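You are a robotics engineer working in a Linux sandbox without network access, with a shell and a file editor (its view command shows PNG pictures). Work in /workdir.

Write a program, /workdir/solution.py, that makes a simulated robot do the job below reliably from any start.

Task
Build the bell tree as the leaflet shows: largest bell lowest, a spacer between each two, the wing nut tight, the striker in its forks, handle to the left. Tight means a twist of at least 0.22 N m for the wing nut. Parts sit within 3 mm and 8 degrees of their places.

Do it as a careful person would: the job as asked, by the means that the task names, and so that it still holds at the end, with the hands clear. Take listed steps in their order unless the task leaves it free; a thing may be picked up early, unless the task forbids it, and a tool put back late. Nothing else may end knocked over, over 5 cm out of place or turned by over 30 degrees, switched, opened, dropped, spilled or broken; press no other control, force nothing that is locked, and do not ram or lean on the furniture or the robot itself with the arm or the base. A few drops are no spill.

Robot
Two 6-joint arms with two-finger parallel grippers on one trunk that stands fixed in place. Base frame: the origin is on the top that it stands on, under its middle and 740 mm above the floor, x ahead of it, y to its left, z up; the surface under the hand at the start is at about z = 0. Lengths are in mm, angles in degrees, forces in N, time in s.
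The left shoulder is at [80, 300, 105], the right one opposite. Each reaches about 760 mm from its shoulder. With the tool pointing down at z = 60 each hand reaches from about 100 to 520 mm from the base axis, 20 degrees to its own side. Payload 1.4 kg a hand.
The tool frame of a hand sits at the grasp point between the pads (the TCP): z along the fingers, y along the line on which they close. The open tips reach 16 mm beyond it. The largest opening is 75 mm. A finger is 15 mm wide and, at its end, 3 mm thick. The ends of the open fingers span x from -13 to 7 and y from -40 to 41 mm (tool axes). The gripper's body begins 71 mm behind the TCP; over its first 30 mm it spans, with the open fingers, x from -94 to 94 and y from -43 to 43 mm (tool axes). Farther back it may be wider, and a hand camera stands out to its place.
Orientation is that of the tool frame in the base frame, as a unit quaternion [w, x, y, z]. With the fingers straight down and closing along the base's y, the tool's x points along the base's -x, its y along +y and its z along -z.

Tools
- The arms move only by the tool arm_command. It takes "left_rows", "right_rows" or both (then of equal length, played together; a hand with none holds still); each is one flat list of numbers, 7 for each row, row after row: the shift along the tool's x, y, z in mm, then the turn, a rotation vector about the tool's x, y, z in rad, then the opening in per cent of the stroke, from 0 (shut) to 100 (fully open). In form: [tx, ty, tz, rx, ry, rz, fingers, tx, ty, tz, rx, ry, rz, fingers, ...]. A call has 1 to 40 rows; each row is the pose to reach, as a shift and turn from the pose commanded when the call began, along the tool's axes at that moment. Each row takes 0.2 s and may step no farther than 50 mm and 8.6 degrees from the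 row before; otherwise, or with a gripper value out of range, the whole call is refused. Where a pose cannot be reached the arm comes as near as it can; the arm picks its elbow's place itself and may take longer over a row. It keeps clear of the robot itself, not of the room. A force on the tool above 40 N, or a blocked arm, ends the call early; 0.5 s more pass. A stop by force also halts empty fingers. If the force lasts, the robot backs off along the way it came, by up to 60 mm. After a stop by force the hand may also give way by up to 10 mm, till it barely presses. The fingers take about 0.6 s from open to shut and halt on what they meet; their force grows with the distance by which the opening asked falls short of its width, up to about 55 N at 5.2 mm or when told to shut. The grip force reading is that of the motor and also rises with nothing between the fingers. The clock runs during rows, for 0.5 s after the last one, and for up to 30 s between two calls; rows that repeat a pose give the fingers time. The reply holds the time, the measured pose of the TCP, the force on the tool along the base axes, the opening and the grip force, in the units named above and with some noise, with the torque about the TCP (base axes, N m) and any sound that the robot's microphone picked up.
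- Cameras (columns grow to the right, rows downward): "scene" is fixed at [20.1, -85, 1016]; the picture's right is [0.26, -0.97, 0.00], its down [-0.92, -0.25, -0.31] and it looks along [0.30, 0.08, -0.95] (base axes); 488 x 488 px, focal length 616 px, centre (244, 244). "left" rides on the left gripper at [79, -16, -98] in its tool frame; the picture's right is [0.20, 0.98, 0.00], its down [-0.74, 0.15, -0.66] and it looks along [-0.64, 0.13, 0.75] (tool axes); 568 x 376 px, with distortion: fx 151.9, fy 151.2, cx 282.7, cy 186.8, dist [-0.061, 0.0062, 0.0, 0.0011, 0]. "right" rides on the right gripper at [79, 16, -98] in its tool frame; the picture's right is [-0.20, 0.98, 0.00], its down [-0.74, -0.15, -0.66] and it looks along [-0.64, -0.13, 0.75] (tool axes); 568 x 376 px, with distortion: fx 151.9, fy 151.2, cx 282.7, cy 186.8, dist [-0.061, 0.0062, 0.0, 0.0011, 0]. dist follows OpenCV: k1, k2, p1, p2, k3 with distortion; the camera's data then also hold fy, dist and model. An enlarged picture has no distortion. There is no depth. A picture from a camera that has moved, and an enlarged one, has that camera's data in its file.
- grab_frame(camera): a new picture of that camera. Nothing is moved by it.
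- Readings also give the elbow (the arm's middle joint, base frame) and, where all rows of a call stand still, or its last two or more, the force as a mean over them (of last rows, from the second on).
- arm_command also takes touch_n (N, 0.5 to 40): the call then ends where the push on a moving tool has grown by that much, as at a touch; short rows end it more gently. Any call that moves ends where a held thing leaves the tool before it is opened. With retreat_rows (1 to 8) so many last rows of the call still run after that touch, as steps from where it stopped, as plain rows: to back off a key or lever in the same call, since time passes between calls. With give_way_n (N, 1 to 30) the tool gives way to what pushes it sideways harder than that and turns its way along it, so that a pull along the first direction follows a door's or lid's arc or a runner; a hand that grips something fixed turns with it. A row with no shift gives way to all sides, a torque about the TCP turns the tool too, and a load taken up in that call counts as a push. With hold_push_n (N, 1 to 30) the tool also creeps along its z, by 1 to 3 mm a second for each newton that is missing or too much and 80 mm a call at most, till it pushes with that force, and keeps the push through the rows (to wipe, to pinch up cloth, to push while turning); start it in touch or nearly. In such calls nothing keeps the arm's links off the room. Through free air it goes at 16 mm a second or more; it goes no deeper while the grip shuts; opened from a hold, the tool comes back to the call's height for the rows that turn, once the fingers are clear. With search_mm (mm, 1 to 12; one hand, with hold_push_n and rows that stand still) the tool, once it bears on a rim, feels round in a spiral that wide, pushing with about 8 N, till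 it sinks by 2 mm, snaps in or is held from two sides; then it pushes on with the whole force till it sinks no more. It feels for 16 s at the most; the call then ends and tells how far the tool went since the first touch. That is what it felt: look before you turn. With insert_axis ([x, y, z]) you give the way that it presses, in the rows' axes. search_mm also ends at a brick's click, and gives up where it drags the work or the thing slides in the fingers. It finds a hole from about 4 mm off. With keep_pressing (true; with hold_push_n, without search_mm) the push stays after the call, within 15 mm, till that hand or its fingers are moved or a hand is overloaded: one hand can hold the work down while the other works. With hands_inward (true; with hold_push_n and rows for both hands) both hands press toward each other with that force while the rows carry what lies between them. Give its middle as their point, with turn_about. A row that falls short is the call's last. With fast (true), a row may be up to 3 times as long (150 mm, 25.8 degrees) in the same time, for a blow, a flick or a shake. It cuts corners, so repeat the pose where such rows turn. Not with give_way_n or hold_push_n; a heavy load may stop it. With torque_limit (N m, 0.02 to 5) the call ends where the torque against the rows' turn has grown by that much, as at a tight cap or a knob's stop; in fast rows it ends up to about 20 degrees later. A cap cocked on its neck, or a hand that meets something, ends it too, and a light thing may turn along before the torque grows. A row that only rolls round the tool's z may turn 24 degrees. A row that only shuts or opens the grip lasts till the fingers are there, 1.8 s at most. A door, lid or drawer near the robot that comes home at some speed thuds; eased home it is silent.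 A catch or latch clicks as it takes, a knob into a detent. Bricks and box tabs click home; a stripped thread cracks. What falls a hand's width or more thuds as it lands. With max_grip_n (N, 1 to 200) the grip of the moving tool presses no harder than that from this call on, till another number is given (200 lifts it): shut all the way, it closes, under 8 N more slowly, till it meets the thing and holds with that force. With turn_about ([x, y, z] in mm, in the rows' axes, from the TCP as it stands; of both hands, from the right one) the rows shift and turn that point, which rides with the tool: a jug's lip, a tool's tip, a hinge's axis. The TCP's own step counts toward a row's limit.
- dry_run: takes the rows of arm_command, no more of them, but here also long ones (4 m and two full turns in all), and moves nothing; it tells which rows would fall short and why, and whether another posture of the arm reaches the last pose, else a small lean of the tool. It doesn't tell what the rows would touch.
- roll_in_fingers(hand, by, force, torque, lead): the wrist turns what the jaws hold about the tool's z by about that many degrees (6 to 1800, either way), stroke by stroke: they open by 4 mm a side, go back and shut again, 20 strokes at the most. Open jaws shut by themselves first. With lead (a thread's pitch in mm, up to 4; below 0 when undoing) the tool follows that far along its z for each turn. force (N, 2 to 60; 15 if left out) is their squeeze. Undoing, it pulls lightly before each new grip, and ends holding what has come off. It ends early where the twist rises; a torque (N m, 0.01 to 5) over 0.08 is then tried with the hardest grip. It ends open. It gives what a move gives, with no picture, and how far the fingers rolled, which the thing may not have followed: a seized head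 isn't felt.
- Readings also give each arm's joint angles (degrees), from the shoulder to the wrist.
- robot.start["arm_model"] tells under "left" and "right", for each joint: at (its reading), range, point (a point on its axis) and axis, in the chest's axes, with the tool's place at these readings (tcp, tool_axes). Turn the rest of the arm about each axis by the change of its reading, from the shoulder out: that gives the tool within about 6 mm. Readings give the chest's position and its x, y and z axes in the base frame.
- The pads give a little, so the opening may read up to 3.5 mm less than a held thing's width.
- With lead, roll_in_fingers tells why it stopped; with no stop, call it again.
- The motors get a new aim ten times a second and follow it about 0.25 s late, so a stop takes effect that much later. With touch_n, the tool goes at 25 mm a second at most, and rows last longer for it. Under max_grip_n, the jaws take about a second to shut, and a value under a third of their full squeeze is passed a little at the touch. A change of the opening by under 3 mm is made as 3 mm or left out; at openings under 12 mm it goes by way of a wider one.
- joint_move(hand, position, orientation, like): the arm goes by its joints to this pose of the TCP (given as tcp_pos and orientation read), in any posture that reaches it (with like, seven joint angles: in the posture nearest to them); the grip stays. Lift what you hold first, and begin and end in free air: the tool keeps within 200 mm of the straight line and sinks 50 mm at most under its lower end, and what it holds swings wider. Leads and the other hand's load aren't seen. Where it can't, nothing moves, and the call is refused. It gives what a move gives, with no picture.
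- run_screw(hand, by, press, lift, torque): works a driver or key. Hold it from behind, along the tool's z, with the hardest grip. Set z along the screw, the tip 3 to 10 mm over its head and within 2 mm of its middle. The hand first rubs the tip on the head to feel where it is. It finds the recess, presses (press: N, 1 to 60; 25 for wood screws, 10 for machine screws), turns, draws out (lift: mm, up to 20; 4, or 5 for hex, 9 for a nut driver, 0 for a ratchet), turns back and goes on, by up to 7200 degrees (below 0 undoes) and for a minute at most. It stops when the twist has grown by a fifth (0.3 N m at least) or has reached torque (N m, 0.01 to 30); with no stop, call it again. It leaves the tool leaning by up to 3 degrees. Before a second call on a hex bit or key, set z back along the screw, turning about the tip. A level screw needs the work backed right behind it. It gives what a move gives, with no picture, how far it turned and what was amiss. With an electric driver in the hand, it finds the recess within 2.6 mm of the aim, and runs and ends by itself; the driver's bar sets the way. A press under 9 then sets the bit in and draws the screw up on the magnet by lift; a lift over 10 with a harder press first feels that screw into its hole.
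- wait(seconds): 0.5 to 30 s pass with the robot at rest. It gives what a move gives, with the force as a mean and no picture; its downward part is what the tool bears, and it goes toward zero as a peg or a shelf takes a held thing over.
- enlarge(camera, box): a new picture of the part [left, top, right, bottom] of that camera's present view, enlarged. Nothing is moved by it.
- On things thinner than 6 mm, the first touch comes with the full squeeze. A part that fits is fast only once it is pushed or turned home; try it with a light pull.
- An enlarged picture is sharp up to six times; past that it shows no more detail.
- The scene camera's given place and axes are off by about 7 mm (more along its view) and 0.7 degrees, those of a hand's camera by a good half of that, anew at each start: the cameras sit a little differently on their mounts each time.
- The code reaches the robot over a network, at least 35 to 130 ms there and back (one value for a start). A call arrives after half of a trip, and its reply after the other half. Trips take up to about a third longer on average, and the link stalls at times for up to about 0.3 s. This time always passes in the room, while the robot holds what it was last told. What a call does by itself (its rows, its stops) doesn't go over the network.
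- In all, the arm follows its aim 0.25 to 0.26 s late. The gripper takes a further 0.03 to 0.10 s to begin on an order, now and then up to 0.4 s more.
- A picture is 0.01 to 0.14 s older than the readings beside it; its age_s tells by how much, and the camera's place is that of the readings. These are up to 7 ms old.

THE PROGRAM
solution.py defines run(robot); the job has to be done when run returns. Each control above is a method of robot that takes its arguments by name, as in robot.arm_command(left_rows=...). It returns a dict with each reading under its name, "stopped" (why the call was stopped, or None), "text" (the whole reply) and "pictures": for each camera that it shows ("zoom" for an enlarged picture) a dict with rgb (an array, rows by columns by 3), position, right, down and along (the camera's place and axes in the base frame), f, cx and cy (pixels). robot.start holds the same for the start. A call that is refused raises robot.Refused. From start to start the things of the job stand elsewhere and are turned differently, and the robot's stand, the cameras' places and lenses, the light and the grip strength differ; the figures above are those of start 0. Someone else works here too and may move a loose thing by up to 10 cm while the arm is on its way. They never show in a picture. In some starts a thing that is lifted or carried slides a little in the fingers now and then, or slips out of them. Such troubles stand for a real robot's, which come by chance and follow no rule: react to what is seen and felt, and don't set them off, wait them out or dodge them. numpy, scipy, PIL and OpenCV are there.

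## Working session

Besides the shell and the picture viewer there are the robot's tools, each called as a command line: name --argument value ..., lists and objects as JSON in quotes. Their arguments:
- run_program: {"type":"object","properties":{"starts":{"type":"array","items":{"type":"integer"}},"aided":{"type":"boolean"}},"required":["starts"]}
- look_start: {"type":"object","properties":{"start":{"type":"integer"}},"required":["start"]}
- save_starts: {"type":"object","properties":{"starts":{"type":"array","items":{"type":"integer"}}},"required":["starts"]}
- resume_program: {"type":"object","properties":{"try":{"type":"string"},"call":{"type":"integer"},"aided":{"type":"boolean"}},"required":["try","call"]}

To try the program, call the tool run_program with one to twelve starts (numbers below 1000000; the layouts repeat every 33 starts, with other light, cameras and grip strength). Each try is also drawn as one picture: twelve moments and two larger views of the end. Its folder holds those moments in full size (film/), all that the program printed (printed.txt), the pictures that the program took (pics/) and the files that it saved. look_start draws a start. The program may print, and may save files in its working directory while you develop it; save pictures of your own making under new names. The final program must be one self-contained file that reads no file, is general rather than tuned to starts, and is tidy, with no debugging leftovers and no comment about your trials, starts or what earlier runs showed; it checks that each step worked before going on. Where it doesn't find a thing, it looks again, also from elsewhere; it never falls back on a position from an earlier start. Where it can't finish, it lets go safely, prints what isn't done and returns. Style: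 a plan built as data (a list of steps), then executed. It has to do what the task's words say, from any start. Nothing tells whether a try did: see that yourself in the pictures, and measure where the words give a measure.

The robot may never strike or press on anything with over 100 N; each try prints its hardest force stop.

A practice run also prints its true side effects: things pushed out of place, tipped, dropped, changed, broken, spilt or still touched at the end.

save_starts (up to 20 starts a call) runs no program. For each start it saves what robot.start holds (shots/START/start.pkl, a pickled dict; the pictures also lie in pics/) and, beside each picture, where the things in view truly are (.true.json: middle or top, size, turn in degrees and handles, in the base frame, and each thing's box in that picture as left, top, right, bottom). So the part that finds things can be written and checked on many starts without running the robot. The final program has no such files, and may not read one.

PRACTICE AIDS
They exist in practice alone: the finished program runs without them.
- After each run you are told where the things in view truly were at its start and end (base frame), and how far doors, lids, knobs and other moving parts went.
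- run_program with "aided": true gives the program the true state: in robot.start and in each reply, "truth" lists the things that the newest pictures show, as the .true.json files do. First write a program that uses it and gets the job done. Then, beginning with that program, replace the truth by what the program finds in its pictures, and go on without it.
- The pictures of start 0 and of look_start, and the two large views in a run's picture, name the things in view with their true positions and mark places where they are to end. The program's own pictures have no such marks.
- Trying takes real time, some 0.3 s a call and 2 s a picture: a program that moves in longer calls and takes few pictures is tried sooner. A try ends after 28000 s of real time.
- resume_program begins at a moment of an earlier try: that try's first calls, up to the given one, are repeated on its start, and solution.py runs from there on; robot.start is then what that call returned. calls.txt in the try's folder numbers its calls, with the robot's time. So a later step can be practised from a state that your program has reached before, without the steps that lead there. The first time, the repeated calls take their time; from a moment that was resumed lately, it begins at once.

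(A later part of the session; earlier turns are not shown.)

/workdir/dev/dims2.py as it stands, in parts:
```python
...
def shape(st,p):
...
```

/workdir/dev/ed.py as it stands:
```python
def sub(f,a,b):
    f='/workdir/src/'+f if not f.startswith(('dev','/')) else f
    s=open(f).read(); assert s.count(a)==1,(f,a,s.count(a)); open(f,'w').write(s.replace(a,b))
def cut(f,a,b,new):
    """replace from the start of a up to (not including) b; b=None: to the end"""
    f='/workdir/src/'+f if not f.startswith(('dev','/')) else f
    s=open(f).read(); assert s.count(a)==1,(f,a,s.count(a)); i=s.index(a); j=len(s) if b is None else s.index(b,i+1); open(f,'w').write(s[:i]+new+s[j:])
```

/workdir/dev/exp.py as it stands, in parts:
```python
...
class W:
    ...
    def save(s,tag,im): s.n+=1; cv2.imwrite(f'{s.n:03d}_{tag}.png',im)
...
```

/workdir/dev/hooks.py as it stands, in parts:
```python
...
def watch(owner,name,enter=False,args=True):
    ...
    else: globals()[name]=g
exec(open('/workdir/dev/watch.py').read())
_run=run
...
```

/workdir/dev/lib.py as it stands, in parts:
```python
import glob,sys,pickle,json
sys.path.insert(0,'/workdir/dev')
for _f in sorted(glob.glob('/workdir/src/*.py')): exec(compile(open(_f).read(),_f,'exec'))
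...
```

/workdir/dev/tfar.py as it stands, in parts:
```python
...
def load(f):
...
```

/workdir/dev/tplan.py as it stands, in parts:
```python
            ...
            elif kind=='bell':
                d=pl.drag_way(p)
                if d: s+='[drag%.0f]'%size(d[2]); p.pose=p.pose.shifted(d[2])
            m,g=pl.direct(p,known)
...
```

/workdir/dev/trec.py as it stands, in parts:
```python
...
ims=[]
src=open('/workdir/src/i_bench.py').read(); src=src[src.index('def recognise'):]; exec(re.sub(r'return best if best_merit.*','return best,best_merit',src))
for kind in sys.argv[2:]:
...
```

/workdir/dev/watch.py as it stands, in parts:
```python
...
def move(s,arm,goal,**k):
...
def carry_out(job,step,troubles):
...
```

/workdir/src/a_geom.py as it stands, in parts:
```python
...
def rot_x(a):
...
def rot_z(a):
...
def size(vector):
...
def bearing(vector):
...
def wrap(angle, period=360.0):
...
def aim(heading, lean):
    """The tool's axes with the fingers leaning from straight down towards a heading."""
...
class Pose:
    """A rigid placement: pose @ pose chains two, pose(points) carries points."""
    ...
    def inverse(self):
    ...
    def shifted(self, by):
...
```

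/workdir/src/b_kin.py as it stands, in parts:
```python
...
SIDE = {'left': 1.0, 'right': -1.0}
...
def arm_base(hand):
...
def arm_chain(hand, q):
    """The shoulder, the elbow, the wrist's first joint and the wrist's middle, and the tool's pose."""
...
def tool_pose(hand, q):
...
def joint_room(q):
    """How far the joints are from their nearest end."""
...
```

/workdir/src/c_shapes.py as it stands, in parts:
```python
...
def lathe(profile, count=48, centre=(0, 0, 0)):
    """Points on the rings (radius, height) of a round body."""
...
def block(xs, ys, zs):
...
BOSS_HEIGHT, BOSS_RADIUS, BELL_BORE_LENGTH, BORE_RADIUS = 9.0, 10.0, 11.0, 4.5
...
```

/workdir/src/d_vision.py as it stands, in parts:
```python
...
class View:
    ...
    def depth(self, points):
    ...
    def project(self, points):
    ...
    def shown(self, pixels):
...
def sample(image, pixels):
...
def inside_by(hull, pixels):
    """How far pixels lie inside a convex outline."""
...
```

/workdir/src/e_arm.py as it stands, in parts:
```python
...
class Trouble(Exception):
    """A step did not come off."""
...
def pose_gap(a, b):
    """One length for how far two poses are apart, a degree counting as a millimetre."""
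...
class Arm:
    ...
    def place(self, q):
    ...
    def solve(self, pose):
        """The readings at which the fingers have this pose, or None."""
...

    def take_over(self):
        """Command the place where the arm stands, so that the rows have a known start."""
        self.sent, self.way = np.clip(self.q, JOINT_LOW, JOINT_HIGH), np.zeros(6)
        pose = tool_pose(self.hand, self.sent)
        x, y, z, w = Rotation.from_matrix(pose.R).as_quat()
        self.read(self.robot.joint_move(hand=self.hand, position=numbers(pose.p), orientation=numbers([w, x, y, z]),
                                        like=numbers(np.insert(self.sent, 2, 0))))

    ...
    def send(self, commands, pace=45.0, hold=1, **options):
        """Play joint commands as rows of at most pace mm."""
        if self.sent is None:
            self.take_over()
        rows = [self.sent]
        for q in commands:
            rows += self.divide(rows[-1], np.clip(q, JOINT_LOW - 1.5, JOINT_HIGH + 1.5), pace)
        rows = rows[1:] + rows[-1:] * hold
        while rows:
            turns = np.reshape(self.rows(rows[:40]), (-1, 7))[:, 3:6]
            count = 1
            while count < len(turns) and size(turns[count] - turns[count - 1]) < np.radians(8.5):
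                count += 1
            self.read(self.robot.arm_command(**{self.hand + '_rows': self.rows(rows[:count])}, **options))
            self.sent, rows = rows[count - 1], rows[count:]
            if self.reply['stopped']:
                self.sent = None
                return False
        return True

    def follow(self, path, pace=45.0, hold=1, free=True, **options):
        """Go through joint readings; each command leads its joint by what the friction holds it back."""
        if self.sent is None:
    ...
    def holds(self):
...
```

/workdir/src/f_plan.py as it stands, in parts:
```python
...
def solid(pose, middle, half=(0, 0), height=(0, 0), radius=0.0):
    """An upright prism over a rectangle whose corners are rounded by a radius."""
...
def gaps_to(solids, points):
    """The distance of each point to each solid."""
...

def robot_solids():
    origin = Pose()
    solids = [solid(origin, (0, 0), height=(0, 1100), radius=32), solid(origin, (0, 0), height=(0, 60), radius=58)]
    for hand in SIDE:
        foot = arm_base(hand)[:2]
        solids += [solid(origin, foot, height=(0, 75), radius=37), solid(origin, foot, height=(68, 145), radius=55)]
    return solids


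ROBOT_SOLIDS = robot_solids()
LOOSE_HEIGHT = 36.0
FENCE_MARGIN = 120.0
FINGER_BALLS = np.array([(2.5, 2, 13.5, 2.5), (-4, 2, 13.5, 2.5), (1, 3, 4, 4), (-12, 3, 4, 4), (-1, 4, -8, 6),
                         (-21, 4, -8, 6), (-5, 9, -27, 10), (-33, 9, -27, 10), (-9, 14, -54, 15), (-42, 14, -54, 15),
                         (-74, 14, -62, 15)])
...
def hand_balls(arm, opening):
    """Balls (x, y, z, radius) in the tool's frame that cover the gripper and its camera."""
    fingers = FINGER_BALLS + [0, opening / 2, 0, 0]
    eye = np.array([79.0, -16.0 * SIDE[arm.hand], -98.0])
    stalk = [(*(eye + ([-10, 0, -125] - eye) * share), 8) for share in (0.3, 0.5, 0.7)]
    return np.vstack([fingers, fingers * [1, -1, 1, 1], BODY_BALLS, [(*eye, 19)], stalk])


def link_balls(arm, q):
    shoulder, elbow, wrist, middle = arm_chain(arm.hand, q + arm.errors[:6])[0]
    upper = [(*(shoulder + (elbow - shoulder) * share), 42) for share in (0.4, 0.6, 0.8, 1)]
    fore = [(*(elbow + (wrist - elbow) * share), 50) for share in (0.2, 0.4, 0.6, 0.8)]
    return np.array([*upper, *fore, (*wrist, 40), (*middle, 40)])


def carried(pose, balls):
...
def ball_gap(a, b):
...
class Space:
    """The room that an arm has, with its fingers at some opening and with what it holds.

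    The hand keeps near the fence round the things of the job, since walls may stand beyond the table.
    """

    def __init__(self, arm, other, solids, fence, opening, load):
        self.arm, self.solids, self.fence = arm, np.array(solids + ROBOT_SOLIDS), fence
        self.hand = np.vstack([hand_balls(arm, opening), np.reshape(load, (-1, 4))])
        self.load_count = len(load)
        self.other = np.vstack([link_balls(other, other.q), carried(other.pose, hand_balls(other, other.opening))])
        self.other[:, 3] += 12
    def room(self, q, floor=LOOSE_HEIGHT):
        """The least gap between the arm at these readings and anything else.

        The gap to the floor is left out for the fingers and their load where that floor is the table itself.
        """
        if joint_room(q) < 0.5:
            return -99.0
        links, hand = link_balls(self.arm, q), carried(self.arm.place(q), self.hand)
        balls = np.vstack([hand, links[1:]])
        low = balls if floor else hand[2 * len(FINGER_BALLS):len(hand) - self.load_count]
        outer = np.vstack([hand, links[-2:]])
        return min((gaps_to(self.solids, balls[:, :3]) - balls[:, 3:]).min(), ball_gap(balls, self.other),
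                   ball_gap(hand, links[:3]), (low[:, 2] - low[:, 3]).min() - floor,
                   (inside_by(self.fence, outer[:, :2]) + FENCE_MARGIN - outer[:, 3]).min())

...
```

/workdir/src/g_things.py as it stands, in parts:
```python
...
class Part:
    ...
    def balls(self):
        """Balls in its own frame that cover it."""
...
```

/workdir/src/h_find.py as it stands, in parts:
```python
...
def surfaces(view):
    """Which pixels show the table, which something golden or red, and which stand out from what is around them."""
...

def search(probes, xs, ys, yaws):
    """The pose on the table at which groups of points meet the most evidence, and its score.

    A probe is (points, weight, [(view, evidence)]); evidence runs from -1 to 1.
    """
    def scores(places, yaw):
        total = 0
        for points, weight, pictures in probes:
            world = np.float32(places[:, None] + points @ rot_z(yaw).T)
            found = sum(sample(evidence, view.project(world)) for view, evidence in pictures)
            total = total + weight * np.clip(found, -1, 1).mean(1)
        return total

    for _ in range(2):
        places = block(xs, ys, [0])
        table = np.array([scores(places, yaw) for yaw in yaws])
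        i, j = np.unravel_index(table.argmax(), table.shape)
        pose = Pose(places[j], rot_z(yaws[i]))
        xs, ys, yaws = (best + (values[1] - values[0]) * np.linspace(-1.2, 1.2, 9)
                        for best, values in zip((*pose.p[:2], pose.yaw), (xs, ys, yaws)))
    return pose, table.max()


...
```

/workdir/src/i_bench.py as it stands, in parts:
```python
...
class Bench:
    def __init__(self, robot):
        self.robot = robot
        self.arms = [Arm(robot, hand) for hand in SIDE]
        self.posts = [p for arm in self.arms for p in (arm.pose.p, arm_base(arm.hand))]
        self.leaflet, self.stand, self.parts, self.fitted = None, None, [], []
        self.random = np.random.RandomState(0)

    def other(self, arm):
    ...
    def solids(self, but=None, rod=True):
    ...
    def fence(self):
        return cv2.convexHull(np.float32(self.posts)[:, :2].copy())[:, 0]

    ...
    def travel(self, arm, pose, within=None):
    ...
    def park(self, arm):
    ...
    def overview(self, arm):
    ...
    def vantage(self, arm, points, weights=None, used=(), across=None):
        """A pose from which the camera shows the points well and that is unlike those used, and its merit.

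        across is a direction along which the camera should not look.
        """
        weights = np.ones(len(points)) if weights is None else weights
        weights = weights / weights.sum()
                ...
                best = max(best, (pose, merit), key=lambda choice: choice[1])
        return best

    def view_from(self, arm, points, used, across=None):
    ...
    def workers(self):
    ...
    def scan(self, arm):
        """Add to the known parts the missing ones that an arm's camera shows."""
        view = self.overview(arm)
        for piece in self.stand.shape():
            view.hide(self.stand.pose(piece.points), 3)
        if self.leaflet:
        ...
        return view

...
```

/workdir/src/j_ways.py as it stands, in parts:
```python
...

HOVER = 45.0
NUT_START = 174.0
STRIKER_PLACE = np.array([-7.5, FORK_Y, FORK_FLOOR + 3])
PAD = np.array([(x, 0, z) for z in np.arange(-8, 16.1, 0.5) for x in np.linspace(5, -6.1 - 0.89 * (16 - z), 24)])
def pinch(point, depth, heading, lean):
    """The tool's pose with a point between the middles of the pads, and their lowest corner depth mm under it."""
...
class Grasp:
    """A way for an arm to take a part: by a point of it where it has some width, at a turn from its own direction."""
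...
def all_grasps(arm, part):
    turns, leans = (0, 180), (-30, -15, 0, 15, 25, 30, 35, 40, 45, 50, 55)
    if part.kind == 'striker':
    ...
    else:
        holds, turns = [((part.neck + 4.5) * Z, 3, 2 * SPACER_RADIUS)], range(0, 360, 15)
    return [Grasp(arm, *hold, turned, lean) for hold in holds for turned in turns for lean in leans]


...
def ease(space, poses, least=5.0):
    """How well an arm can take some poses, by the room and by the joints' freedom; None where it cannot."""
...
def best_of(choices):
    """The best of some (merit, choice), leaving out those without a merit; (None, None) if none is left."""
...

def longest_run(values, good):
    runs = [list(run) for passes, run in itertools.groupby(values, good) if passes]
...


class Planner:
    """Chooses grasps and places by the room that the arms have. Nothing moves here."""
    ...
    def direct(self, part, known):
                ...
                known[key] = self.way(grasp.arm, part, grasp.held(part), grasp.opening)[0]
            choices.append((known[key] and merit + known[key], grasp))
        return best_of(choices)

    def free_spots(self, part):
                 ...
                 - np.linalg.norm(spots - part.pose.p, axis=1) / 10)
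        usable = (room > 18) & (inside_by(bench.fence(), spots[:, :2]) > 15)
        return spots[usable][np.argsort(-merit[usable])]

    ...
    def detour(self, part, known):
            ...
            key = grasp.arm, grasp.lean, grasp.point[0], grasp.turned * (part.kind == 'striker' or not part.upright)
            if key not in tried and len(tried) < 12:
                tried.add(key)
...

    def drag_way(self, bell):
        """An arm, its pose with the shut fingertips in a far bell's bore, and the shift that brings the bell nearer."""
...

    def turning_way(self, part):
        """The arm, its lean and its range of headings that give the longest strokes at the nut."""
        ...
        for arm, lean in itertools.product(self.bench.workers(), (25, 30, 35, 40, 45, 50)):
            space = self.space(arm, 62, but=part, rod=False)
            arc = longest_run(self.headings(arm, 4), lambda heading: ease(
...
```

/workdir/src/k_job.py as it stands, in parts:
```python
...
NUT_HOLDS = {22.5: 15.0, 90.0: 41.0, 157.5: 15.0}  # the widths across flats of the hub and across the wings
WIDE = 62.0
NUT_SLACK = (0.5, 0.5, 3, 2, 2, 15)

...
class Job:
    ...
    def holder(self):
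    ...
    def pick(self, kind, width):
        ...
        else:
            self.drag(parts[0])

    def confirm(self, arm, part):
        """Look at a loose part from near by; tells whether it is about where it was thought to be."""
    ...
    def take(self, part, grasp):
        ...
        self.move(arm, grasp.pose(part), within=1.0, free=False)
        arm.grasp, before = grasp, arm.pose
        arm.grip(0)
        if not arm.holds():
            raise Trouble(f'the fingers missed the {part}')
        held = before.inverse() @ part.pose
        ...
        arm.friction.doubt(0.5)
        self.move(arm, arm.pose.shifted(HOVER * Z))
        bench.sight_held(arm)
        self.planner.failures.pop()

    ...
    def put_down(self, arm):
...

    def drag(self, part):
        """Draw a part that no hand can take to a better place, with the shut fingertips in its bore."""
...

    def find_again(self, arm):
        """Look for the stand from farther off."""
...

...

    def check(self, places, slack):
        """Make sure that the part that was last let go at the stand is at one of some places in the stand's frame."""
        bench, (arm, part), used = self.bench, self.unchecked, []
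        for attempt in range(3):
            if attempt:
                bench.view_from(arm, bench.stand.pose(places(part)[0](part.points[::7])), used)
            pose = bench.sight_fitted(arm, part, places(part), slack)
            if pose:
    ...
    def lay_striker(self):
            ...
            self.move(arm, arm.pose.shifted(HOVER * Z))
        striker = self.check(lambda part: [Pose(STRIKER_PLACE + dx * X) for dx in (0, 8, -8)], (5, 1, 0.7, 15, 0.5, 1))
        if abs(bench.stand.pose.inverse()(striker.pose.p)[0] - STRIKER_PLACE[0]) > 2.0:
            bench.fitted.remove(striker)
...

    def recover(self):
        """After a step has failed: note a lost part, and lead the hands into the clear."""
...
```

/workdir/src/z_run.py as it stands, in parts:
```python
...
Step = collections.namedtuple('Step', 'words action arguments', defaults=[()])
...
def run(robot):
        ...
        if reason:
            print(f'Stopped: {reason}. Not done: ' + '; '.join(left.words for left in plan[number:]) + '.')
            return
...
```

```bash
cd /workdir && cat > /tmp/t6.py <<'P'
import sys,re,types; sys.path.insert(0,'/workdir/dev')
from lib import *
D=pickle.load(open('/workdir/runs/039_start5/dry.pkl','rb'))
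C=collections.Counter(re.sub(r'[-\d.]+','#',t)[:150] for h,q,t in D)
for k,v in C.most_common(14): print(v,k)
rows=[]
for h,q,t in D:
    ok='every row' in t or not re.search(r'short: [^(]*3',t)
    bad=not ok and 'no clear posture' in t and 'meet' in t
    if not(ok or bad): continue
    arm=types.SimpleNamespace(hand=h,errors=np.zeros(14)); pose=tool_pose(h,q); hand=carried(pose,hand_balls(arm,38)); pts=arm_chain(h,q)[0]
    def gap(a,b):
        d=b-a; s=np.clip((hand[:,:3]-a)@d/(d@d+1e-9),0,1); g=np.linalg.norm(hand[:,:3]-a-s[:,None]*d,axis=1)-hand[:,3]; return g.min(),g.argmin()
    B=arm_base(h)
    rows.append((ok,*gap(pts[0],pts[0]),*gap(pts[0],pts[1]),*gap(B*[1,1,0],B),*gap(np.zeros(3),Z*1000),*gap(np.zeros(3),Z*30)))
R=np.array(rows,float); np.save('/tmp/R.npy',R); print(len(R),R[:,0].mean())
import itertools
best=[]
for a,b,c,d,e in itertools.product(range(36,62,3),range(24,52,3),range(30,56,3),range(26,52,4),(40,58,70)):
    g=np.min(R[:,1::2]-[a,b,c,d,e],1)>5; best.append((3*(g&(R[:,0]==0)).sum()+(~g&(R[:,0]==1)).sum(),(g&(R[:,0]==0)).sum(),(~g&(R[:,0]==1)).sum(),a,b,c,d,e))
for x in sorted(best)[:8]: print(list(map(int,x)))
a=np.array(sorted(best)[0][3:]); g=np.min(R[:,1::2]-a,1)
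print(np.c_[R,g][(g>5)&(R[:,0]==0)].round(0))
print(np.c_[R,g][(g<-3)&(R[:,0]==1)].round(0)[:25])
P
python3 /tmp/t6.py
```

```text
216 every row is in reach
121 right hand would fall short: row # (row #: the arm would meet the robot's body; short by # mm and # degrees; no clear posture reaches the last pose fr
109 left hand would fall short: row # (row #: the arm would meet the robot's body; short by # mm and # degrees; no clear posture reaches the last pose fro
23 left hand would fall short: row #, # (row #: the arm would meet the robot's body; short by # mm and # degrees; no clear posture reaches the last pose 
15 right hand would fall short: row #, # (row #: the arm would meet the robot's body; short by # mm and # degrees; no clear posture reaches the last pose
12 left hand would fall short: row #, # (row #: the arm would meet the other arm; short by # mm and # degrees; another posture of the arm reaches the las
5 left hand would fall short: row #, # (row #: the arm would meet the other arm; short by # mm and # degrees; no clear posture reaches the last pose fro
4 right hand would fall short: row #, # (row #: the arm would meet the robot's body; short by # mm and # degrees; another posture of the arm reaches the
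3 left hand would fall short: row #, # (row #: the arm would meet the robot's body; short by # mm and # degrees; another posture of the arm reaches the 
2 left hand would fall short: row # (row #: the arm would meet the robot's body; short by # mm and # degrees; another posture of the arm reaches the las
2 left hand would fall short: row # (row #: the arm would meet the other arm; short by # mm and # degrees; another posture of the arm reaches the last p
2 left hand would fall short: row #, # (row #: joint # at its end (# is at the shoulder); short by # mm and # degrees; another posture of the arm reache
2 right hand would fall short: row # (row #: the arm would meet the robot's body; short by # mm and # degrees; another posture of the arm reaches the la
1 left hand would fall short: row #, # (row #: joint #, # at its end (# is at the shoulder); short by # mm and # degrees; no clear posture reaches the l
493 0.44421906693711966
[163, 26, 85, 57, 45, 51, 30, 58]
[164, 22, 98, 60, 45, 51, 30, 58]
[164, 26, 86, 57, 45, 54, 30, 58]
[164, 26, 86, 57, 48, 51, 30, 58]
[164, 26, 86, 57, 48, 54, 30, 58]
[165, 22, 99, 60, 45, 54, 30, 58]
[165, 22, 99, 60, 48, 51, 30, 58]
[165, 22, 99, 60, 48, 54, 30, 58]
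[[  0.  63.  25.  63.  25.  80.  25. 125.  22. 162.  17.   6.]
 [  0.  87.  22.  87.  22. 106.  22.  65.  29.  86.  33.  28.]
 [  0.  85.  22.  85.  22. 103.  22.  62.  33. 117.  10.  28.]
 [  0.  70.  25.  70.  25.  88.  25. 110.  22. 151.  17.  13.]
 [  0.  86.  22.  86.  22. 106.  22.  62.  33.  93.   9.  29.]
 [  0.  88.  43.  69.  43. 100.  43.  53.  33. 101.  10.  23.]
 [  0.  66.  22.  65.  22.  83.  22.  85.  33. 126.  33.   9.]
 [  0.  65.  22.  65.  22.  60.  43. 304.  30. 314.  22.   8.]
 [  0.  62.   6.  58.  43.  64.   0. 171.  22. 193.  26.   5.]
 [  0.  63.  22.  63.  22.  81.  22. 106.  10. 122.   7.   6.]
 [  0.  69.  43.  69.  43.  80.  43. 323.  43. 334.  43.  12.]
 [  0.  65.  19.  63.  43.  82.  17.  89.  42. 136.  32.   8.]
 [  0.  67.  25.  67.  25.  86.  25. 391.  25. 396.  25.  10.]
 [  0. 155.  25. 155.  25. 174.  25.  36.  22.  67.  19.   6.]
 [  0. 108.  22. 108.  22. 128.  22.  49.  29.  77.   7.  19.]
 [  0. 113.  25. 113.  25. 129.  25.  54.  42.  82.  30.  24.]
 [  0.  67.  22.  67.  22.  87.  22. 130.  25. 147.  25.  10.]
 [  0.  71.  25.  71.  25.  88.  25. 117.  30. 155.  21.  14.]
 [  0.  71.  22.  71.  22.  90.  17. 389.  43. 393.  11.  14.]
 [  0.  68.  22.  68.  22.  88.  22. 349.  43. 362.  43.  11.]
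 [  0.  73.  22.  73.  22.  92.  22.  77.  33. 111.   9.  16.]
 [  0.  69.   8.  63.  43.  87.   6.  94.  30. 118.  30.  12.]
 [  0.  70.  25.  70.  25.  90.  25.  73.  30.  94.  30.  13.]
 [  0.  70.  25.  70.  25.  90.  25. 111.  30. 133.  21.  13.]
 [  0.  65.  22.  65.  22.  83.  22. 105.  43. 145.  43.   8.]
 [  0.  93.  43.  93.  43. 100.  43.  41.  33.  67.   7.   9.]]
[[  1.  52.  43.  52.  43.  70.  43. 288.  22. 297.  22.  -5.]
 [  1.  68.  43.  32.  43.  76.  43. 288.  43. 324.  43. -13.]
 [  1.  53.   8.  53.   8.  73.   8. 266.  43. 295.  43.  -4.]
 [  1.  51.  29.  51.  29.  70.  29. 182.  43. 184.  43.  -6.]
 [  1.  53.  22.  53.  22.  71.  43. 275.  30. 285.  30.  -4.]
 [  1.  47.  43.  47.  43.  64.  43. 161.  26. 197.  17. -10.]
 [  1.  62.  43.  39.  43.  69.  43. 269.  43. 302.  43.  -6.]
 [  1.  50.  43.  46.  43.  52.  43. 238.  43. 259.  43.  -7.]
 [  1.  63.  43.  37.  43.  75.  11. 300.  43. 305.  11.  -8.]
 [  1.  49.  43.  49.  43.  66.  43. 159.  22. 175.  22.  -8.]
 [  1.  45.  22.  45.  22.  65.  22. 226.  30. 235.  30. -12.]
 [  1. 149.  22. 148.  22. 168.  22.  23.  33.  81.   3.  -7.]
 [  1. 149.  22. 147.  22. 168.  22.  23.  33.  88.  10.  -7.]
 [  1. 233.  25. 217.  25. 252.  25.  23.  43.  80.  43.  -7.]
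 [  1. 149.  22. 146.  22. 168.  22.  23.  33.  89.  10.  -7.]
 [  1. 123.  43. 118.  43. 140.  43.  28.  42.  52.  34.  -6.]
 [  1. 195.  43. 175.  43. 215.  43.  25.  22.  69.  11.  -5.]
 [  1.  44.  22.  44.  22.  64.  22. 172.  43. 184.  43. -13.]
 [  1.  53.  43.  47.  43.  72.  43. 200.  25. 209.  29.  -4.]
 [  1.  53.  43.  53.  43.  66.  43. 227.  43. 236.  43.  -4.]
 [  1.  52.  25.  52.  25.  72.  25. 239.  33. 254.  33.  -5.]
 [  1.  49.  43.  49.  43.  61.  43. 325.  25. 333.  25.  -8.]
 [  1.  49.  43.  49.  43.  58.  43. 342.  25. 350.  25.  -8.]
 [  1.  52.  22.  52.  22.  70.  22. 311.  43. 319.  11.  -5.]
 [  1.  63.  43.  38.  43.  73.  43. 191.  25. 221.  29.  -7.]]
```

```bash
cd /workdir && cat > /tmp/t7.py <<'P'
import sys,re,types; sys.path.insert(0,'/workdir/dev')
from lib import *
from scipy.optimize import differential_evolution
D=pickle.load(open('/workdir/runs/039_start5/dry.pkl','rb'))
rows=[]
for h,q,t in D:
    ok='every row' in t or not re.search(r'short: [^(]*3',t)
    bad=not ok and 'no clear posture' in t and "robot's body" in t
    if not(ok or bad): continue
    pose=tool_pose(h,q); pts=arm_chain(h,q)[0]; B=arm_base(h); inv=pose.inverse(); side=rot_z(-SIDE[h]*q[0])@Y
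    P=inv(np.array([pts[0],pts[0]+side,pts[1],B*[1,1,0],B,[0,0,0],[0,0,1000],[0,0,30]]))*[1,SIDE[h],1]
    rows.append((ok,P))
ok=np.array([r[0] for r in rows]); P=np.array([r[1] for r in rows])
H=hand_balls(types.SimpleNamespace(hand='left'),38)
def seg(balls,a,b):
    d=b-a; v=balls[None,:,:3]-a[:,None]; s=np.clip((v*d[:,None]).sum(2)/((d*d).sum(1)[:,None]+1e-9),0,1)
    return (np.linalg.norm(v-s[...,None]*d[:,None],axis=2)-balls[:,3]).min(1)
def gaps(x):
    h=H.copy(); h[43,3]=x[0]
    extra=np.array([(xx,s*x[1],x[2],x[3]) for s in(1,-1) for xx in (x[4],(x[4]+x[5])/2,x[5])]); h=np.vstack([h,extra])
    side=P[:,1]-P[:,0]
    return np.min([seg(h,P[:,0]-side*x[6],P[:,0]+side*x[6])-x[7],seg(h,P[:,0],P[:,2])-x[8],seg(h,P[:,3],P[:,4])-x[9],seg(h,P[:,5],P[:,6])-x[10],seg(h,P[:,5],P[:,7])-x[11]],0)
def loss(x):
    g=gaps(x); return np.logaddexp(0,np.where(ok,-g,g)/2).mean()
r=differential_evolution(loss,[(10,25),(40,100),(-110,-55),(3,25),(-100,-40),(-45,15),(0,25),(25,65),(20,50),(25,55),(15,50),(30,70)],popsize=6,maxiter=70,seed=0,polish=False)
g=gaps(r.x); print(r.x,r.fun,((g>0)&~ok).sum(),((g<0)&ok).sum(),np.sort(g[~ok])[-8:],np.sort(g[ok])[:8])
P
time python3 /tmp/t7.py
```

```text
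[ 15.9   60.11 -62.17   4.4  -62.8    5.19   0.69  53.44  46.68  54.8   21.48  63.46] 0.5826872305302473 41 44 [15.41 16.18 16.54 16.8  17.88 19.   19.03 25.38] [-12.04 -11.73 -11.36  -9.51  -8.17  -7.91  -7.53  -6.93]
real	0m53.432s
user	0m43.865s
sys	0m9.478s
```

```bash
cd /workdir && ls runs/037_start20/*.jpg | head -30; grep -h "out of reach" runs/0[23]*/log.txt | cut -c1-200 | head; python3 dev/mont.py /tmp/m.png 3 1.0 shots/20/pics/000_scene.png shots/20/pics/000_left.png shots/20/pics/000_right.png shots/13/pics/000_scene.png shots/13/pics/000_left.png shots/13/pics/000_right.png
```

```text
runs/037_start20/d0014_001_fit_stand.jpg
runs/037_start20/d0017_002_find_fingertips.jpg
runs/037_start20/d0018_003_fit_stand.jpg
runs/037_start20/d0020_004_fit_stand.jpg
runs/037_start20/d0022_005_fit_stand.jpg
runs/037_start20/d0024_006_fit_stand.jpg
runs/037_start20/d0026_007_fit_stand.jpg
runs/037_start20/d0029_008_find_fingertips.jpg
runs/037_start20/d0030_009_fit_stand.jpg
runs/037_start20/d0032_010_fit_stand.jpg
runs/037_start20/d0034_011_fit_stand.jpg
runs/037_start20/d0036_012_fit_stand.jpg
runs/037_start20/d0038_013_fit_stand.jpg
235 379s  TEXT right hand out of reach, approached as far as the arm can: row 4 (row 4: the arm would mee
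496 752s TEXT right hand out of reach, approached as far as the arm can: row 1 (row 1: the arm can't tak
66 92s TEXT left hand out of reach, approached as far as the arm can: row 12 (row 12: joint 4 at its e
```

View /tmp/m.png

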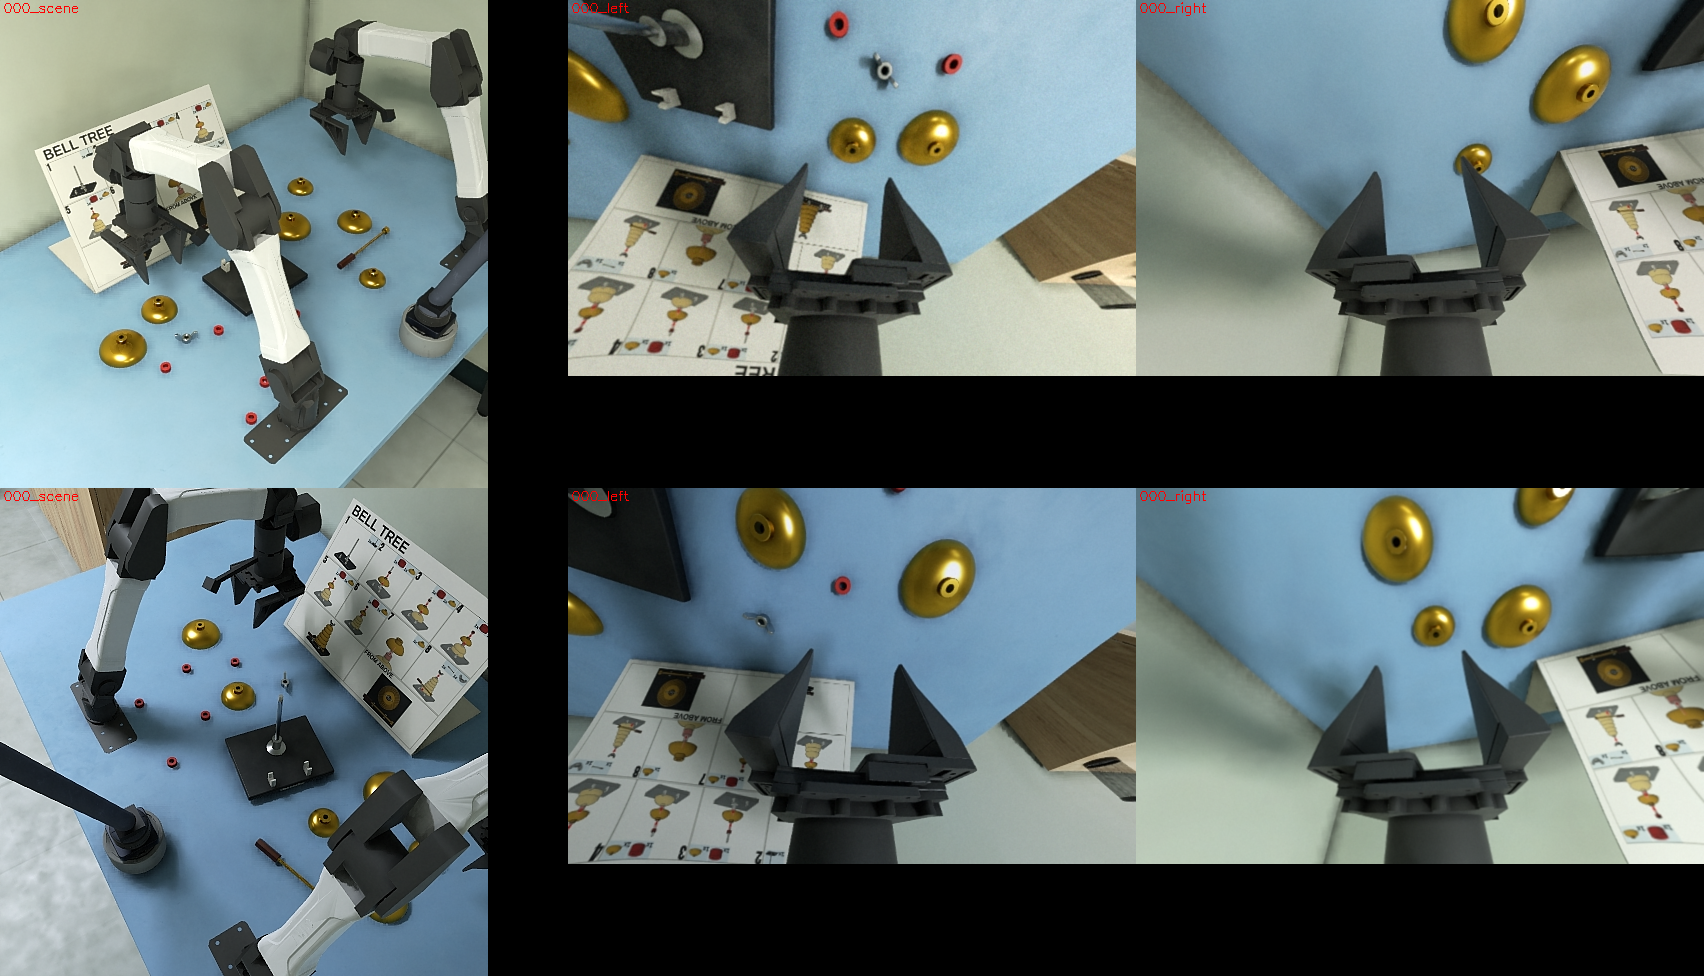

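```bash
cd /workdir && python3 - <<'P'
import sys; sys.path.insert(0,'dev')
from ed import *
# ---- robot's own bodies
cut('f_plan.py',"def robot_solids():","LOOSE_HEIGHT =","""ROBOT_SOLIDS = [solid(Pose(), (0, 0), height=(0, 1100), radius=32), solid(Pose(), (0, 0), height=(0, 60), radius=58),
                *(solid(Pose(), arm_base(hand)[:2], height=(0, 125), radius=38) for hand in SIDE)]
""")
sub('f_plan.py',"for share in (0.4, 0.6, 0.8, 1)]\n    fore","for share in (0, 0.2, 0.4, 0.6, 0.8, 1)]\n    fore")
sub('f_plan.py',"* share), 42) for","* share), 44) for")
sub('f_plan.py',"links[1:])","links[3:])") if False else None
sub('f_plan.py',"balls = np.vstack([hand, links[1:]])","balls = np.vstack([hand, links[3:]])")
sub('f_plan.py',"ball_gap(hand, links[:3])","ball_gap(hand, links[:5])")
sub('f_plan.py',"(inside_by(self.fence, outer[:, :2]) + FENCE_MARGIN - outer[:, 3]).min())","(inside_by(self.fence, outer[:, :2]) - outer[:, 3]).min())")
sub('f_plan.py',"FENCE_MARGIN = 120.0\n","")
sub('f_plan.py',"The hand keeps near the fence round the things of the job, since walls may stand beyond the table.","The hand keeps within a fence, since walls may stand at the table's edges.")
sub('f_plan.py',"[(*eye, 19)]","[(*eye, 17)]")
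sub('i_bench.py',"""        return cv2.convexHull(np.float32(self.posts)[:, :2].copy())[:, 0]""",
'''        """The outline of the table that was seen, and of a margin round the robot and the things of the job."""
        margin = (np.array(self.posts)[:, None] + lathe([(120, 0)], 16)).reshape(-1, 3)
        return cv2.convexHull(np.float32(np.vstack([margin, self.table]))[:, :2].copy())[:, 0]''')
sub('i_bench.py',"""        self.leaflet, self.stand, self.parts""","""        self.table = np.zeros((0, 3))
        self.leaflet, self.stand, self.parts""")
sub('i_bench.py',"""        view = self.overview(arm)
        for piece in self.stand.shape():""","""        view = self.overview(arm)
        self.table = np.vstack([self.table, table_points(view)])
        for piece in self.stand.shape():""")
sub('h_find.py',"def search(probes",'''def table_points(view):
    """Points near the camera at which it shows the bare table."""
    points = block(*[np.arange(-375, 376, 25)] * 2, [0]) + view.pose.p * [1, 1, 0]
    pixels, table = view.project(points), cv2.erode(np.float32(surfaces(view)['table']), np.ones((15, 15)))
    return points[view.shown(pixels) & (view.depth(points) > 30) & (sample(table, pixels[None])[0] > 0.9)]


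def search(probes''')
sub('j_ways.py',"(inside_by(bench.fence(), spots[:, :2]) > 15)","(inside_by(bench.fence(), spots[:, :2]) > 135)")
# ---- the controller's word
sub('e_arm.py',"""    def take_over(self):""",'''    def refuses(self, pose):
        """Whether the arm would stop short of a pose to keep clear of the robot's body."""
        if self.sent is None:
            self.take_over()
        text = self.robot.dry_run(**{self.hand + '_rows': self.rows([self.solve(pose)])})['text']
        return "robot's body" in text and 'no clear posture' in text

    def take_over(self):''')
sub('e_arm.py',"""            if self.reply['stopped']:
                self.sent = None
                return False
        return True
""","""            if self.reply['stopped']:
                self.sent = None
                return False
        if 'out of reach' in self.reply['text'] and np.abs(self.q - self.sent).max() > 3:
            self.take_over()
        return True
""")
sub('j_ways.py',"""def longest_run(""","""def accepted(grasp, part):
    \"\"\"Whether the arm will go to a grasp; it is asked where the hand comes near the robot's body.\"\"\"
    pose = grasp.pose(part)
    cramped = gaps_to(np.array(ROBOT_SOLIDS), pose.p).min() < 150
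    return not (cramped and any(grasp.arm.refuses(pose.shifted(height * Z)) for height in (0, HOVER)))


def longest_run(""")
sub('j_ways.py',"""            choices.append((known[key] and merit + known[key], grasp))
        return best_of(choices)
""","""            choices += [(merit + known[key], grasp)] if known[key] else []
        choices.sort(key=lambda choice: -choice[0])
        return next((choice for choice in choices if accepted(choice[1], part)), (None, None))
""")
sub('j_ways.py',"if key not in tried and len(tried) < 12:","if key not in tried and len(tried) < 12 and accepted(grasp, part):")
sub('j_ways.py',"leans = (0, 180), (-30, -15, 0, 15,","leans = (0, 180), (-38, -30, -15, 0, 15,")
# ---- sweeping
cut('j_ways.py',"    def drag_way(self, bell):","    def turning_way(",'''    def sweep_way(self, part):
        """An arm, its pose with its lower finger beside a far part's neck, and a shift that sweeps the part nearer.

        The hand lies nearly level and is rolled, which lifts its camera off the table.
        """
        ways, neck, others = [], part.pose(part.neck * Z), np.array(self.bench.solids(but=part))
        for arm in self.bench.workers():
            space, outward = self.space(arm, WIDE, but=part), bearing(neck - arm_base(arm.hand))
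            for aside, lean, roll in itertools.product((-28, -20, -12, 12, 20, 28), (55, 60, 65, 70), (-40, -28, 28, 40)):
                R = aim(outward + aside, lean) @ rot_z(roll)
                lower, along = -np.sign(R[2, 1]), rot_z(outward + aside) @ X
                push = rot_z(90 * np.sign(aside)) @ along
                tool = Pose(neck + 9 * along - (BOSS_RADIUS + 6) * push + Z - R @ [5, lower * WIDE / 2, 16], R)
                shift = 65 * rot_z(18 * np.sign(aside)) @ push
                path = part.pose(10 * Z) + np.linspace(0, 1, 5)[:, None] * shift
                if lower * R[:, 1] @ push < 0 and gaps_to(others, path).min() > max(part.width, 20) / 2 + 4:
                    merit = ease(space, [tool, tool.shifted(25 * Z), tool.shifted(shift)], 8)
                    ways.append((merit and merit + abs(aside) / 4 - lean / 5, (arm, tool, shift)))
        return best_of(ways)[1]

''')
sub('j_ways.py',"HOVER = 45.0\n","HOVER = 45.0\nWIDE = 62.0\n")
sub('j_ways.py',"self.space(arm, 62, but=part, rod=False)","self.space(arm, WIDE, but=part, rod=False)")
sub('k_job.py',"WIDE = 62.0\n","")
cut('k_job.py',"    def drag(self, part):","    def find_again(",'''    def sweep(self, part):
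        """Draw a round part that lies too far off for a grasp nearer, with the inside of a finger."""
        bench, before = self.bench, part.pose.p
        way = self.planner.sweep_way(part) if part.kind in ('bell', 'spacer') else None
        if way is None:
            raise Trouble(f'no hand can get at the {part}')
        arm, tool, shift = way
        bench.park(bench.other(arm))
        arm.asked_opening = WIDE
        bench.travel(arm, tool.shifted(25 * Z), within=3)
        if self.confirm(arm, part):
            tool = tool.shifted(part.pose.p - before)
            self.move(arm, tool.shifted(2 * Z), within=2, free=False)
            self.move(arm, tool.shifted(shift - 3 * Z), pace=6, free=False)
            part.pose = part.pose.shifted(0.85 * shift)
            self.move(arm, tool.shifted(0.85 * shift + 25 * Z))
            self.confirm(arm, part)

''')
sub('k_job.py',"self.drag(parts[0])","self.sweep(parts[0])")
sub('k_job.py',"""        arm.grasp, before = grasp, arm.pose
""","""        arm.grasp, before = grasp, arm.pose
        if pose_gap(before, grasp.pose(part)) > 5:
            raise Trouble(f'the {arm.hand} hand does not get to the {part}')
""")
# ---- striker
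sub('k_job.py',"""            self.move(arm, arm.pose.shifted(HOVER * Z))
        striker =""","""            self.move(arm, arm.pose.shifted(stand.R @ rot_x(roll) @ Z * HOVER), pace=10)
        striker =""")
sub('k_job.py',"""        striker = self.check(lambda part: [Pose(STRIKER_PLACE + dx * X) for dx in (0, 8, -8)], (5, 1, 0.7, 15, 0.5, 1))
""","""        places = [Pose(STRIKER_PLACE + dx * X, rot_x(roll)) for dx in (0, 8, -8) for roll in (30, 0)]
        striker = self.check(lambda part: places, (5, 1, 0.7, 15, 0.5, 1), bench.stand.pose.R[:, 0])
""")
sub('k_job.py',"""    def check(self, places, slack):
        \"\"\"Make sure that the part that was last let go at the stand is at one of some places in the stand's frame.\"\"\"
        bench, (arm, part), used = self.bench, self.unchecked, []
        for attempt in range(3):
            if attempt:
                bench.view_from(arm, bench.stand.pose(places(part)[0](part.points[::7])), used)
""","""    def check(self, places, slack, across=None):
        \"\"\"Make sure that the part that was last let go at the stand is at one of some places in the stand's frame.

        A long part is looked at across its direction.
        \"\"\"
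        bench, (arm, part), used = self.bench, self.unchecked, []
        for attempt in range(3):
            if attempt or across is not None:
                bench.view_from(arm, bench.stand.pose(places(part)[0](part.points[::7])), used, across)
""")
# ---- giving up
sub('k_job.py',"""    def recover(self):""",'''    def let_go(self):
        """Set down what a hand still holds."""
        if self.holder():
            self.put_down(self.holder())

    def recover(self):''')
sub('z_run.py',"""            print(f'Stopped""","""            for action in (job.let_go, job.clear_hands):
                carry_out(job, Step('', action), troubles)
            print(f'Stopped""")
sub('dev/watch.py',"'drag'","'sweep'")
sub('dev/tplan.py',"""d=pl.drag_way(p)
                if d: s+='[drag%.0f]'%size(d[2]); p.pose=p.pose.shifted(d[2])""","""d=pl.sweep_way(p)
                if d: s+='[sweep %s %s]'%(d[2].round(),d[1].R[2].round(2)); p.pose=p.pose.shifted(.85*d[2])""")
sub('dev/tplan.py',"    return b\n","    b.table=block((0,450),(0,560),[0]); return b\nArm.refuses=lambda s,p: False\n")
P
(python3 dev/tplan.py 0 20 5 & python3 dev/tplan.py 13 26 31; wait)
```

```text
0 96:r35d39 spa:l35d26 88:l35d15 spa:l35d6 80:r35d3 spa:l30d3 72:l35d3 spa:l30d3 64:r35d3 spa:r45d3 56:r35d3 nut:FAIL turn:r50/120 str:r20x-76r-10 49s
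13 96:r35d39 spa:l35d26 88:l35d15 spa:l35d6 80:r35d3 spa:l30d3 72:l30d3 spa:l30d3 64:r35d3 spa:FAIL 56:r35d3 nut[l0>360,180]:l45a100 turn:l50/120 str:r20x62r30 53s
20 96:l35d39 spa:l35d26 88:l35d15 spa:l35d6 80:l35d3 spa[l-30>180,90]:l30d3 72:l30d3 spa:FAIL 64:r40d10 spa? 56:l30d3 nut:l35a80 turn:l45/112 str[l5>180,0]:l5x62r0 34s
26 96[r55>299,-419]:r35d39 spa:r35d26 88:r35d15 spa:r35d6 80[r50>330,-420]:r30d3 spa:r25d3 72:r30d3 spa:r30d3 64[sweep [-40.  51.   0.] [-0.72  0.6  -0.34]]:r55d10 spa:r30d3 56:r50d3 nut:r45a100 turn:r50/120 str:r35x15r30 33s
5 96[r55>359,-389]:r35d39 spa:r35d26 88:r35d15 spa:r35d6 80:r35d3 spa:r30d3 72:r30d3 spa:r30d3 64[sweep [-32.  57.   0.] [-0.72  0.6  -0.34]]:r55d10 spa:r30d3 56:r50d3 nut:r45a100 turn:r50/120 str:r35x0r30 33s
31 96[r50>270,-480]:r35d39 spa:r35d26 88:r35d15 spa:r35d6 80[r50>480,-420]:r35d3 spa:r30d3 72:r30d3 spa:r30d3 64:FAIL spa:r30d3 56:r40d3 nut[r-32>329,-120]:r35a80 turn:r50/120 str:r35x0r30 33s
```

```bash
cd /workdir && sed -i 's/\[(\*eye, 17)\]/[(*eye, 19)]/' src/f_plan.py && cat > dev/why.py <<'P'
import sys; sys.path.insert(0,'/workdir/dev')
from tplan import *
def why(sp,pose):
    q=sp.arm.solve(pose)
    if joint_room(q)<5: return (-99+(joint_room(q)+99)/100,'joint',None if q is None else np.round(q))
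    links, hand = link_balls(sp.arm, q), carried(sp.arm.place(q), sp.hand)
    balls = np.vstack([hand, links[3:]]); low=hand[2 * len(FINGER_BALLS):]; outer = np.vstack([hand, links[-2:]])
    g=gaps_to(sp.solids, balls[:, :3]) - balls[:, 3:]; i,j=np.unravel_index(g.argmin(),g.shape)
    s=np.linalg.norm(hand[:,None,:3]-links[:5,:3],axis=2)-hand[:,3:]-links[:5,3]
    r=min((g.min(),'solid',(int(i),np.round(sp.solids[j,:3]))),(ball_gap(balls, sp.other),'other',None),(s.min(),'self',divmod(int(s.argmin()),5)),((low[:, 2] - low[:, 3]).min(),'floor',None),((inside_by(sp.fence, outer[:, :2]) - outer[:, 3]).min(),'fence',None),key=lambda t:t[0])
    return (round(float(r[0]),1),)+r[1:]
P
cat > /tmp/t2.py <<'P'
import sys; sys.path.insert(0,'/workdir/dev')
from why import *
for k,xy in ((13,(132,277)),(20,(108,362))):
    b=bench(k); pl=Planner(b)
    part=min(b.parts,key=lambda p:size(p.pose.p[:2]-xy)); b.parts=[p for p in b.parts if p is part or p.kind in('nut','striker') or p.width in (56,64)]
    arm=b.arms[0]
    sp=pl.space(arm,38,but=part)
    for lean in (-40,-30,-22,-15,-8,0):
        r=[]
        for t in range(0,360,5):
            pose=Grasp(arm,4.5*Z,3,19,t,lean).pose(part)
            r.append((min((why(sp,pose.shifted(h*Z))+(h,) for h in (0,22,45)),key=lambda t:t[0]),round(wrap(t+part.pose.yaw-bearing(part.pose.p-arm_base('left'))))))
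        print(k,arm.hand,lean,sorted(r,key=lambda t:-t[0][0])[:2])
b=bench(0); pl=Planner(b); part=[p for p in b.parts if p.kind=='nut'][0]; b.parts=[p for p in b.parts if p.kind in('nut','striker')]; print(part.pose.p,bearing(part.pose.R[:,2]))
for arm in b.arms:
  for g in all_grasps(arm,part):
    sp=pl.space(arm,g.opening,but=part); print(arm.hand,g.lean,g.turned,[why(sp,g.pose(part).shifted(h*Z)) for h in (0,45)])
P
python3 /tmp/t2.py
```

```text
13 left -40 [((4.4, 'self', (6, 0), 45), 49), ((2.4, 'self', (43, 1), 0), 44)]
13 left -30 [((4.0, 'self', (6, 0), 45), 49), ((2.6, 'self', (43, 1), 0), 44)]
13 left -22 [((3.0, 'self', (43, 1), 22), 44), ((1.1, 'self', (6, 0), 45), 49)]
13 left -15 [((0.4, 'self', (6, 0), 45), 44), ((-0.5, 'self', (43, 1), 22), 39)]
13 left -8 [((-1.5, 'self', (6, 0), 45), 39), ((-3.9, 'self', (43, 1), 22), 34)]
13 left 0 [((-6.3, 'self', (44, 0), 0), 29), ((-7.4, 'self', (25, 0), 0), 34)]
20 left -40 [((-4.4, 'fence', None, 0), 68), ((-8.7, 'fence', None, 0), 73)]
20 left -30 [((4.3, 'self', (6, 0), 45), 53), ((4.2, 'fence', None, 0), 48)]
20 left -22 [((4.1, 'self', (43, 1), 22), 43), ((4.0, 'self', (6, 0), 45), 48)]
20 left -15 [((3.3, 'self', (6, 0), 45), 43), ((0.8, 'self', (6, 0), 45), 48)]
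20 left -8 [((1.4, 'self', (6, 0), 45), 38), ((-1.5, 'self', (8, 0), 45), 43)]
20 left 0 [((-4.5, 'self', (25, 0), 0), 33), ((-6.6, 'self', (43, 0), 0), 28)]
[185.63 208.51   8.5 ] 88.0
left -40 0 [(9.8, 'self', (25, 0)), (2.2, 'self', (29, 0))]
left -32 0 [(8.2, 'self', (25, 0)), (2.0, 'self', (29, 0))]
left 34 0 [(-98.24519023997023, 'joint', array([ 48.,  -5., 137.,  74., 113., 142.])), (-98.24519023997023, 'joint', array([ 48.,  -9., 130.,  85., 113., 142.]))]
left 42 0 [(-98.31620711923492, 'joint', array([ 53.,   3., 134.,  78., 115., 149.])), (-98.31620711923492, 'joint', array([ 53.,  -2., 127.,  89., 115., 149.]))]
left -40 180 [(9.9, 'floor', None), (34.6, 'self', (43, 2))]
left -32 180 [(26.0, 'floor', None), (39.3, 'self', (43, 2))]
left 34 180 [(4.3, 'self', (22, 0)), (13.8, 'self', (22, 0))]
left 42 180 [(3.3, 'self', (22, 0)), (8.6, 'self', (22, 0))]
right -40 0 [(-99.0, 'joint', None), (-99.0, 'joint', None)]
right -32 0 [(-99.0, 'joint', None), (-99.0, 'joint', None)]
right 34 0 [(11.7, 'other', None), (25.9, 'other', None)]
right 42 0 [(18.2, 'floor', None), (34.3, 'other', None)]
right -40 180 [(-98.51150198674871, 'joint', array([ 73.,  32., 109.,  -0.,  80., 168.])), (-98.51150198674871, 'joint', array([ 73.,  27., 105.,   9.,  80., 168.]))]
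right -32 180 [(-98.50358648179017, 'joint', array([ 73.,  33., 100.,  15.,  82., 167.])), (-98.50358648179017, 'joint', array([ 73.,  29.,  96.,  24.,  82., 167.]))]
right 34 180 [(-99.0, 'joint', None), (-99.0, 'joint', None)]
right 42 180 [(-99.0, 'joint', None), (-99.0, 'joint', None)]
```

```bash
cd /workdir && python3 - <<'P'
import sys; sys.path.insert(0,'dev')
from ed import *
sub('f_plan.py',"* share), 44) for","* share), 40) for")
sub('j_ways.py',"range(0, 360, 15)\n    return [Grasp","range(0, 360, 10)\n    return [Grasp")
sub('j_ways.py',"leans = (0, 180), (-38, -30, -15, 0, 15,","leans = (0, 180), (-34, -24, -12, 0, 15,")
P
cat > /tmp/t2.py <<'P'
import sys; sys.path.insert(0,'/workdir/dev')
from why import *
b=bench(31); pl=Planner(b); part=[p for p in b.parts if p.width==64][0]; b.parts=[p for p in b.parts if p.kind in('nut','striker') or p.width in(56,64)]
print([(str(p),p.pose.p.round()) for p in b.parts]); 
for h in range(-40,41,10):
  for lean in (50,55):
    pose=pinch(part.pose((part.neck+4.5)*Z),3,h,lean); print(h,lean,[why(pl.space(b.arms[1],38,but=part),pose.shifted(z*Z)) for z in (0,45)]) if abs(h)<11 else 0
d=pl.sweep_way(part); print(d and d[2])
P
python3 /tmp/t2.py & python3 dev/tplan.py 13 20; wait
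```

```text
[('64 mm bell', array([ 778., -324.,   -0.])), ('56 mm bell', array([ 555., -326.,   -0.])), ('striker', array([ 366., -425.,    7.])), ('nut', array([ 241., -193.,    8.]))]
-10 50 [(-99.0, 'joint', None), (-99.0, 'joint', None)]
-10 55 [(-99.0, 'joint', None), (-99.0, 'joint', None)]
0 50 [(-99.0, 'joint', None), (-99.0, 'joint', None)]
0 55 [(-99.0, 'joint', None), (-99.0, 'joint', None)]
10 50 [(-99.0, 'joint', None), (-99.0, 'joint', None)]
10 55 [(-99.0, 'joint', None), (-99.0, 'joint', None)]
None
13 96:r35d39 spa:l35d26 88:l35d15 spa:l35d6 80:r35d3 spa:l30d3 72:l30d3 spa:l30d3 64:r35d3 spa[l-24>390,300]:l30d3 56:r35d3 nut[l-12>360,180]:l45a100 turn:l50/120 str:r20x62r30 44s
20 96:l35d39 spa:l35d26 88:l35d15 spa:l35d6 80:l35d3 spa[l-24>360,420]:l30d3 72:l30d3 spa[l-24>360,420]:l30d3 64:r40d10 spa? 56:l30d3 nut:l35a80 turn:l45/112 str[l5>180,0]:l5x62r0 39s
```

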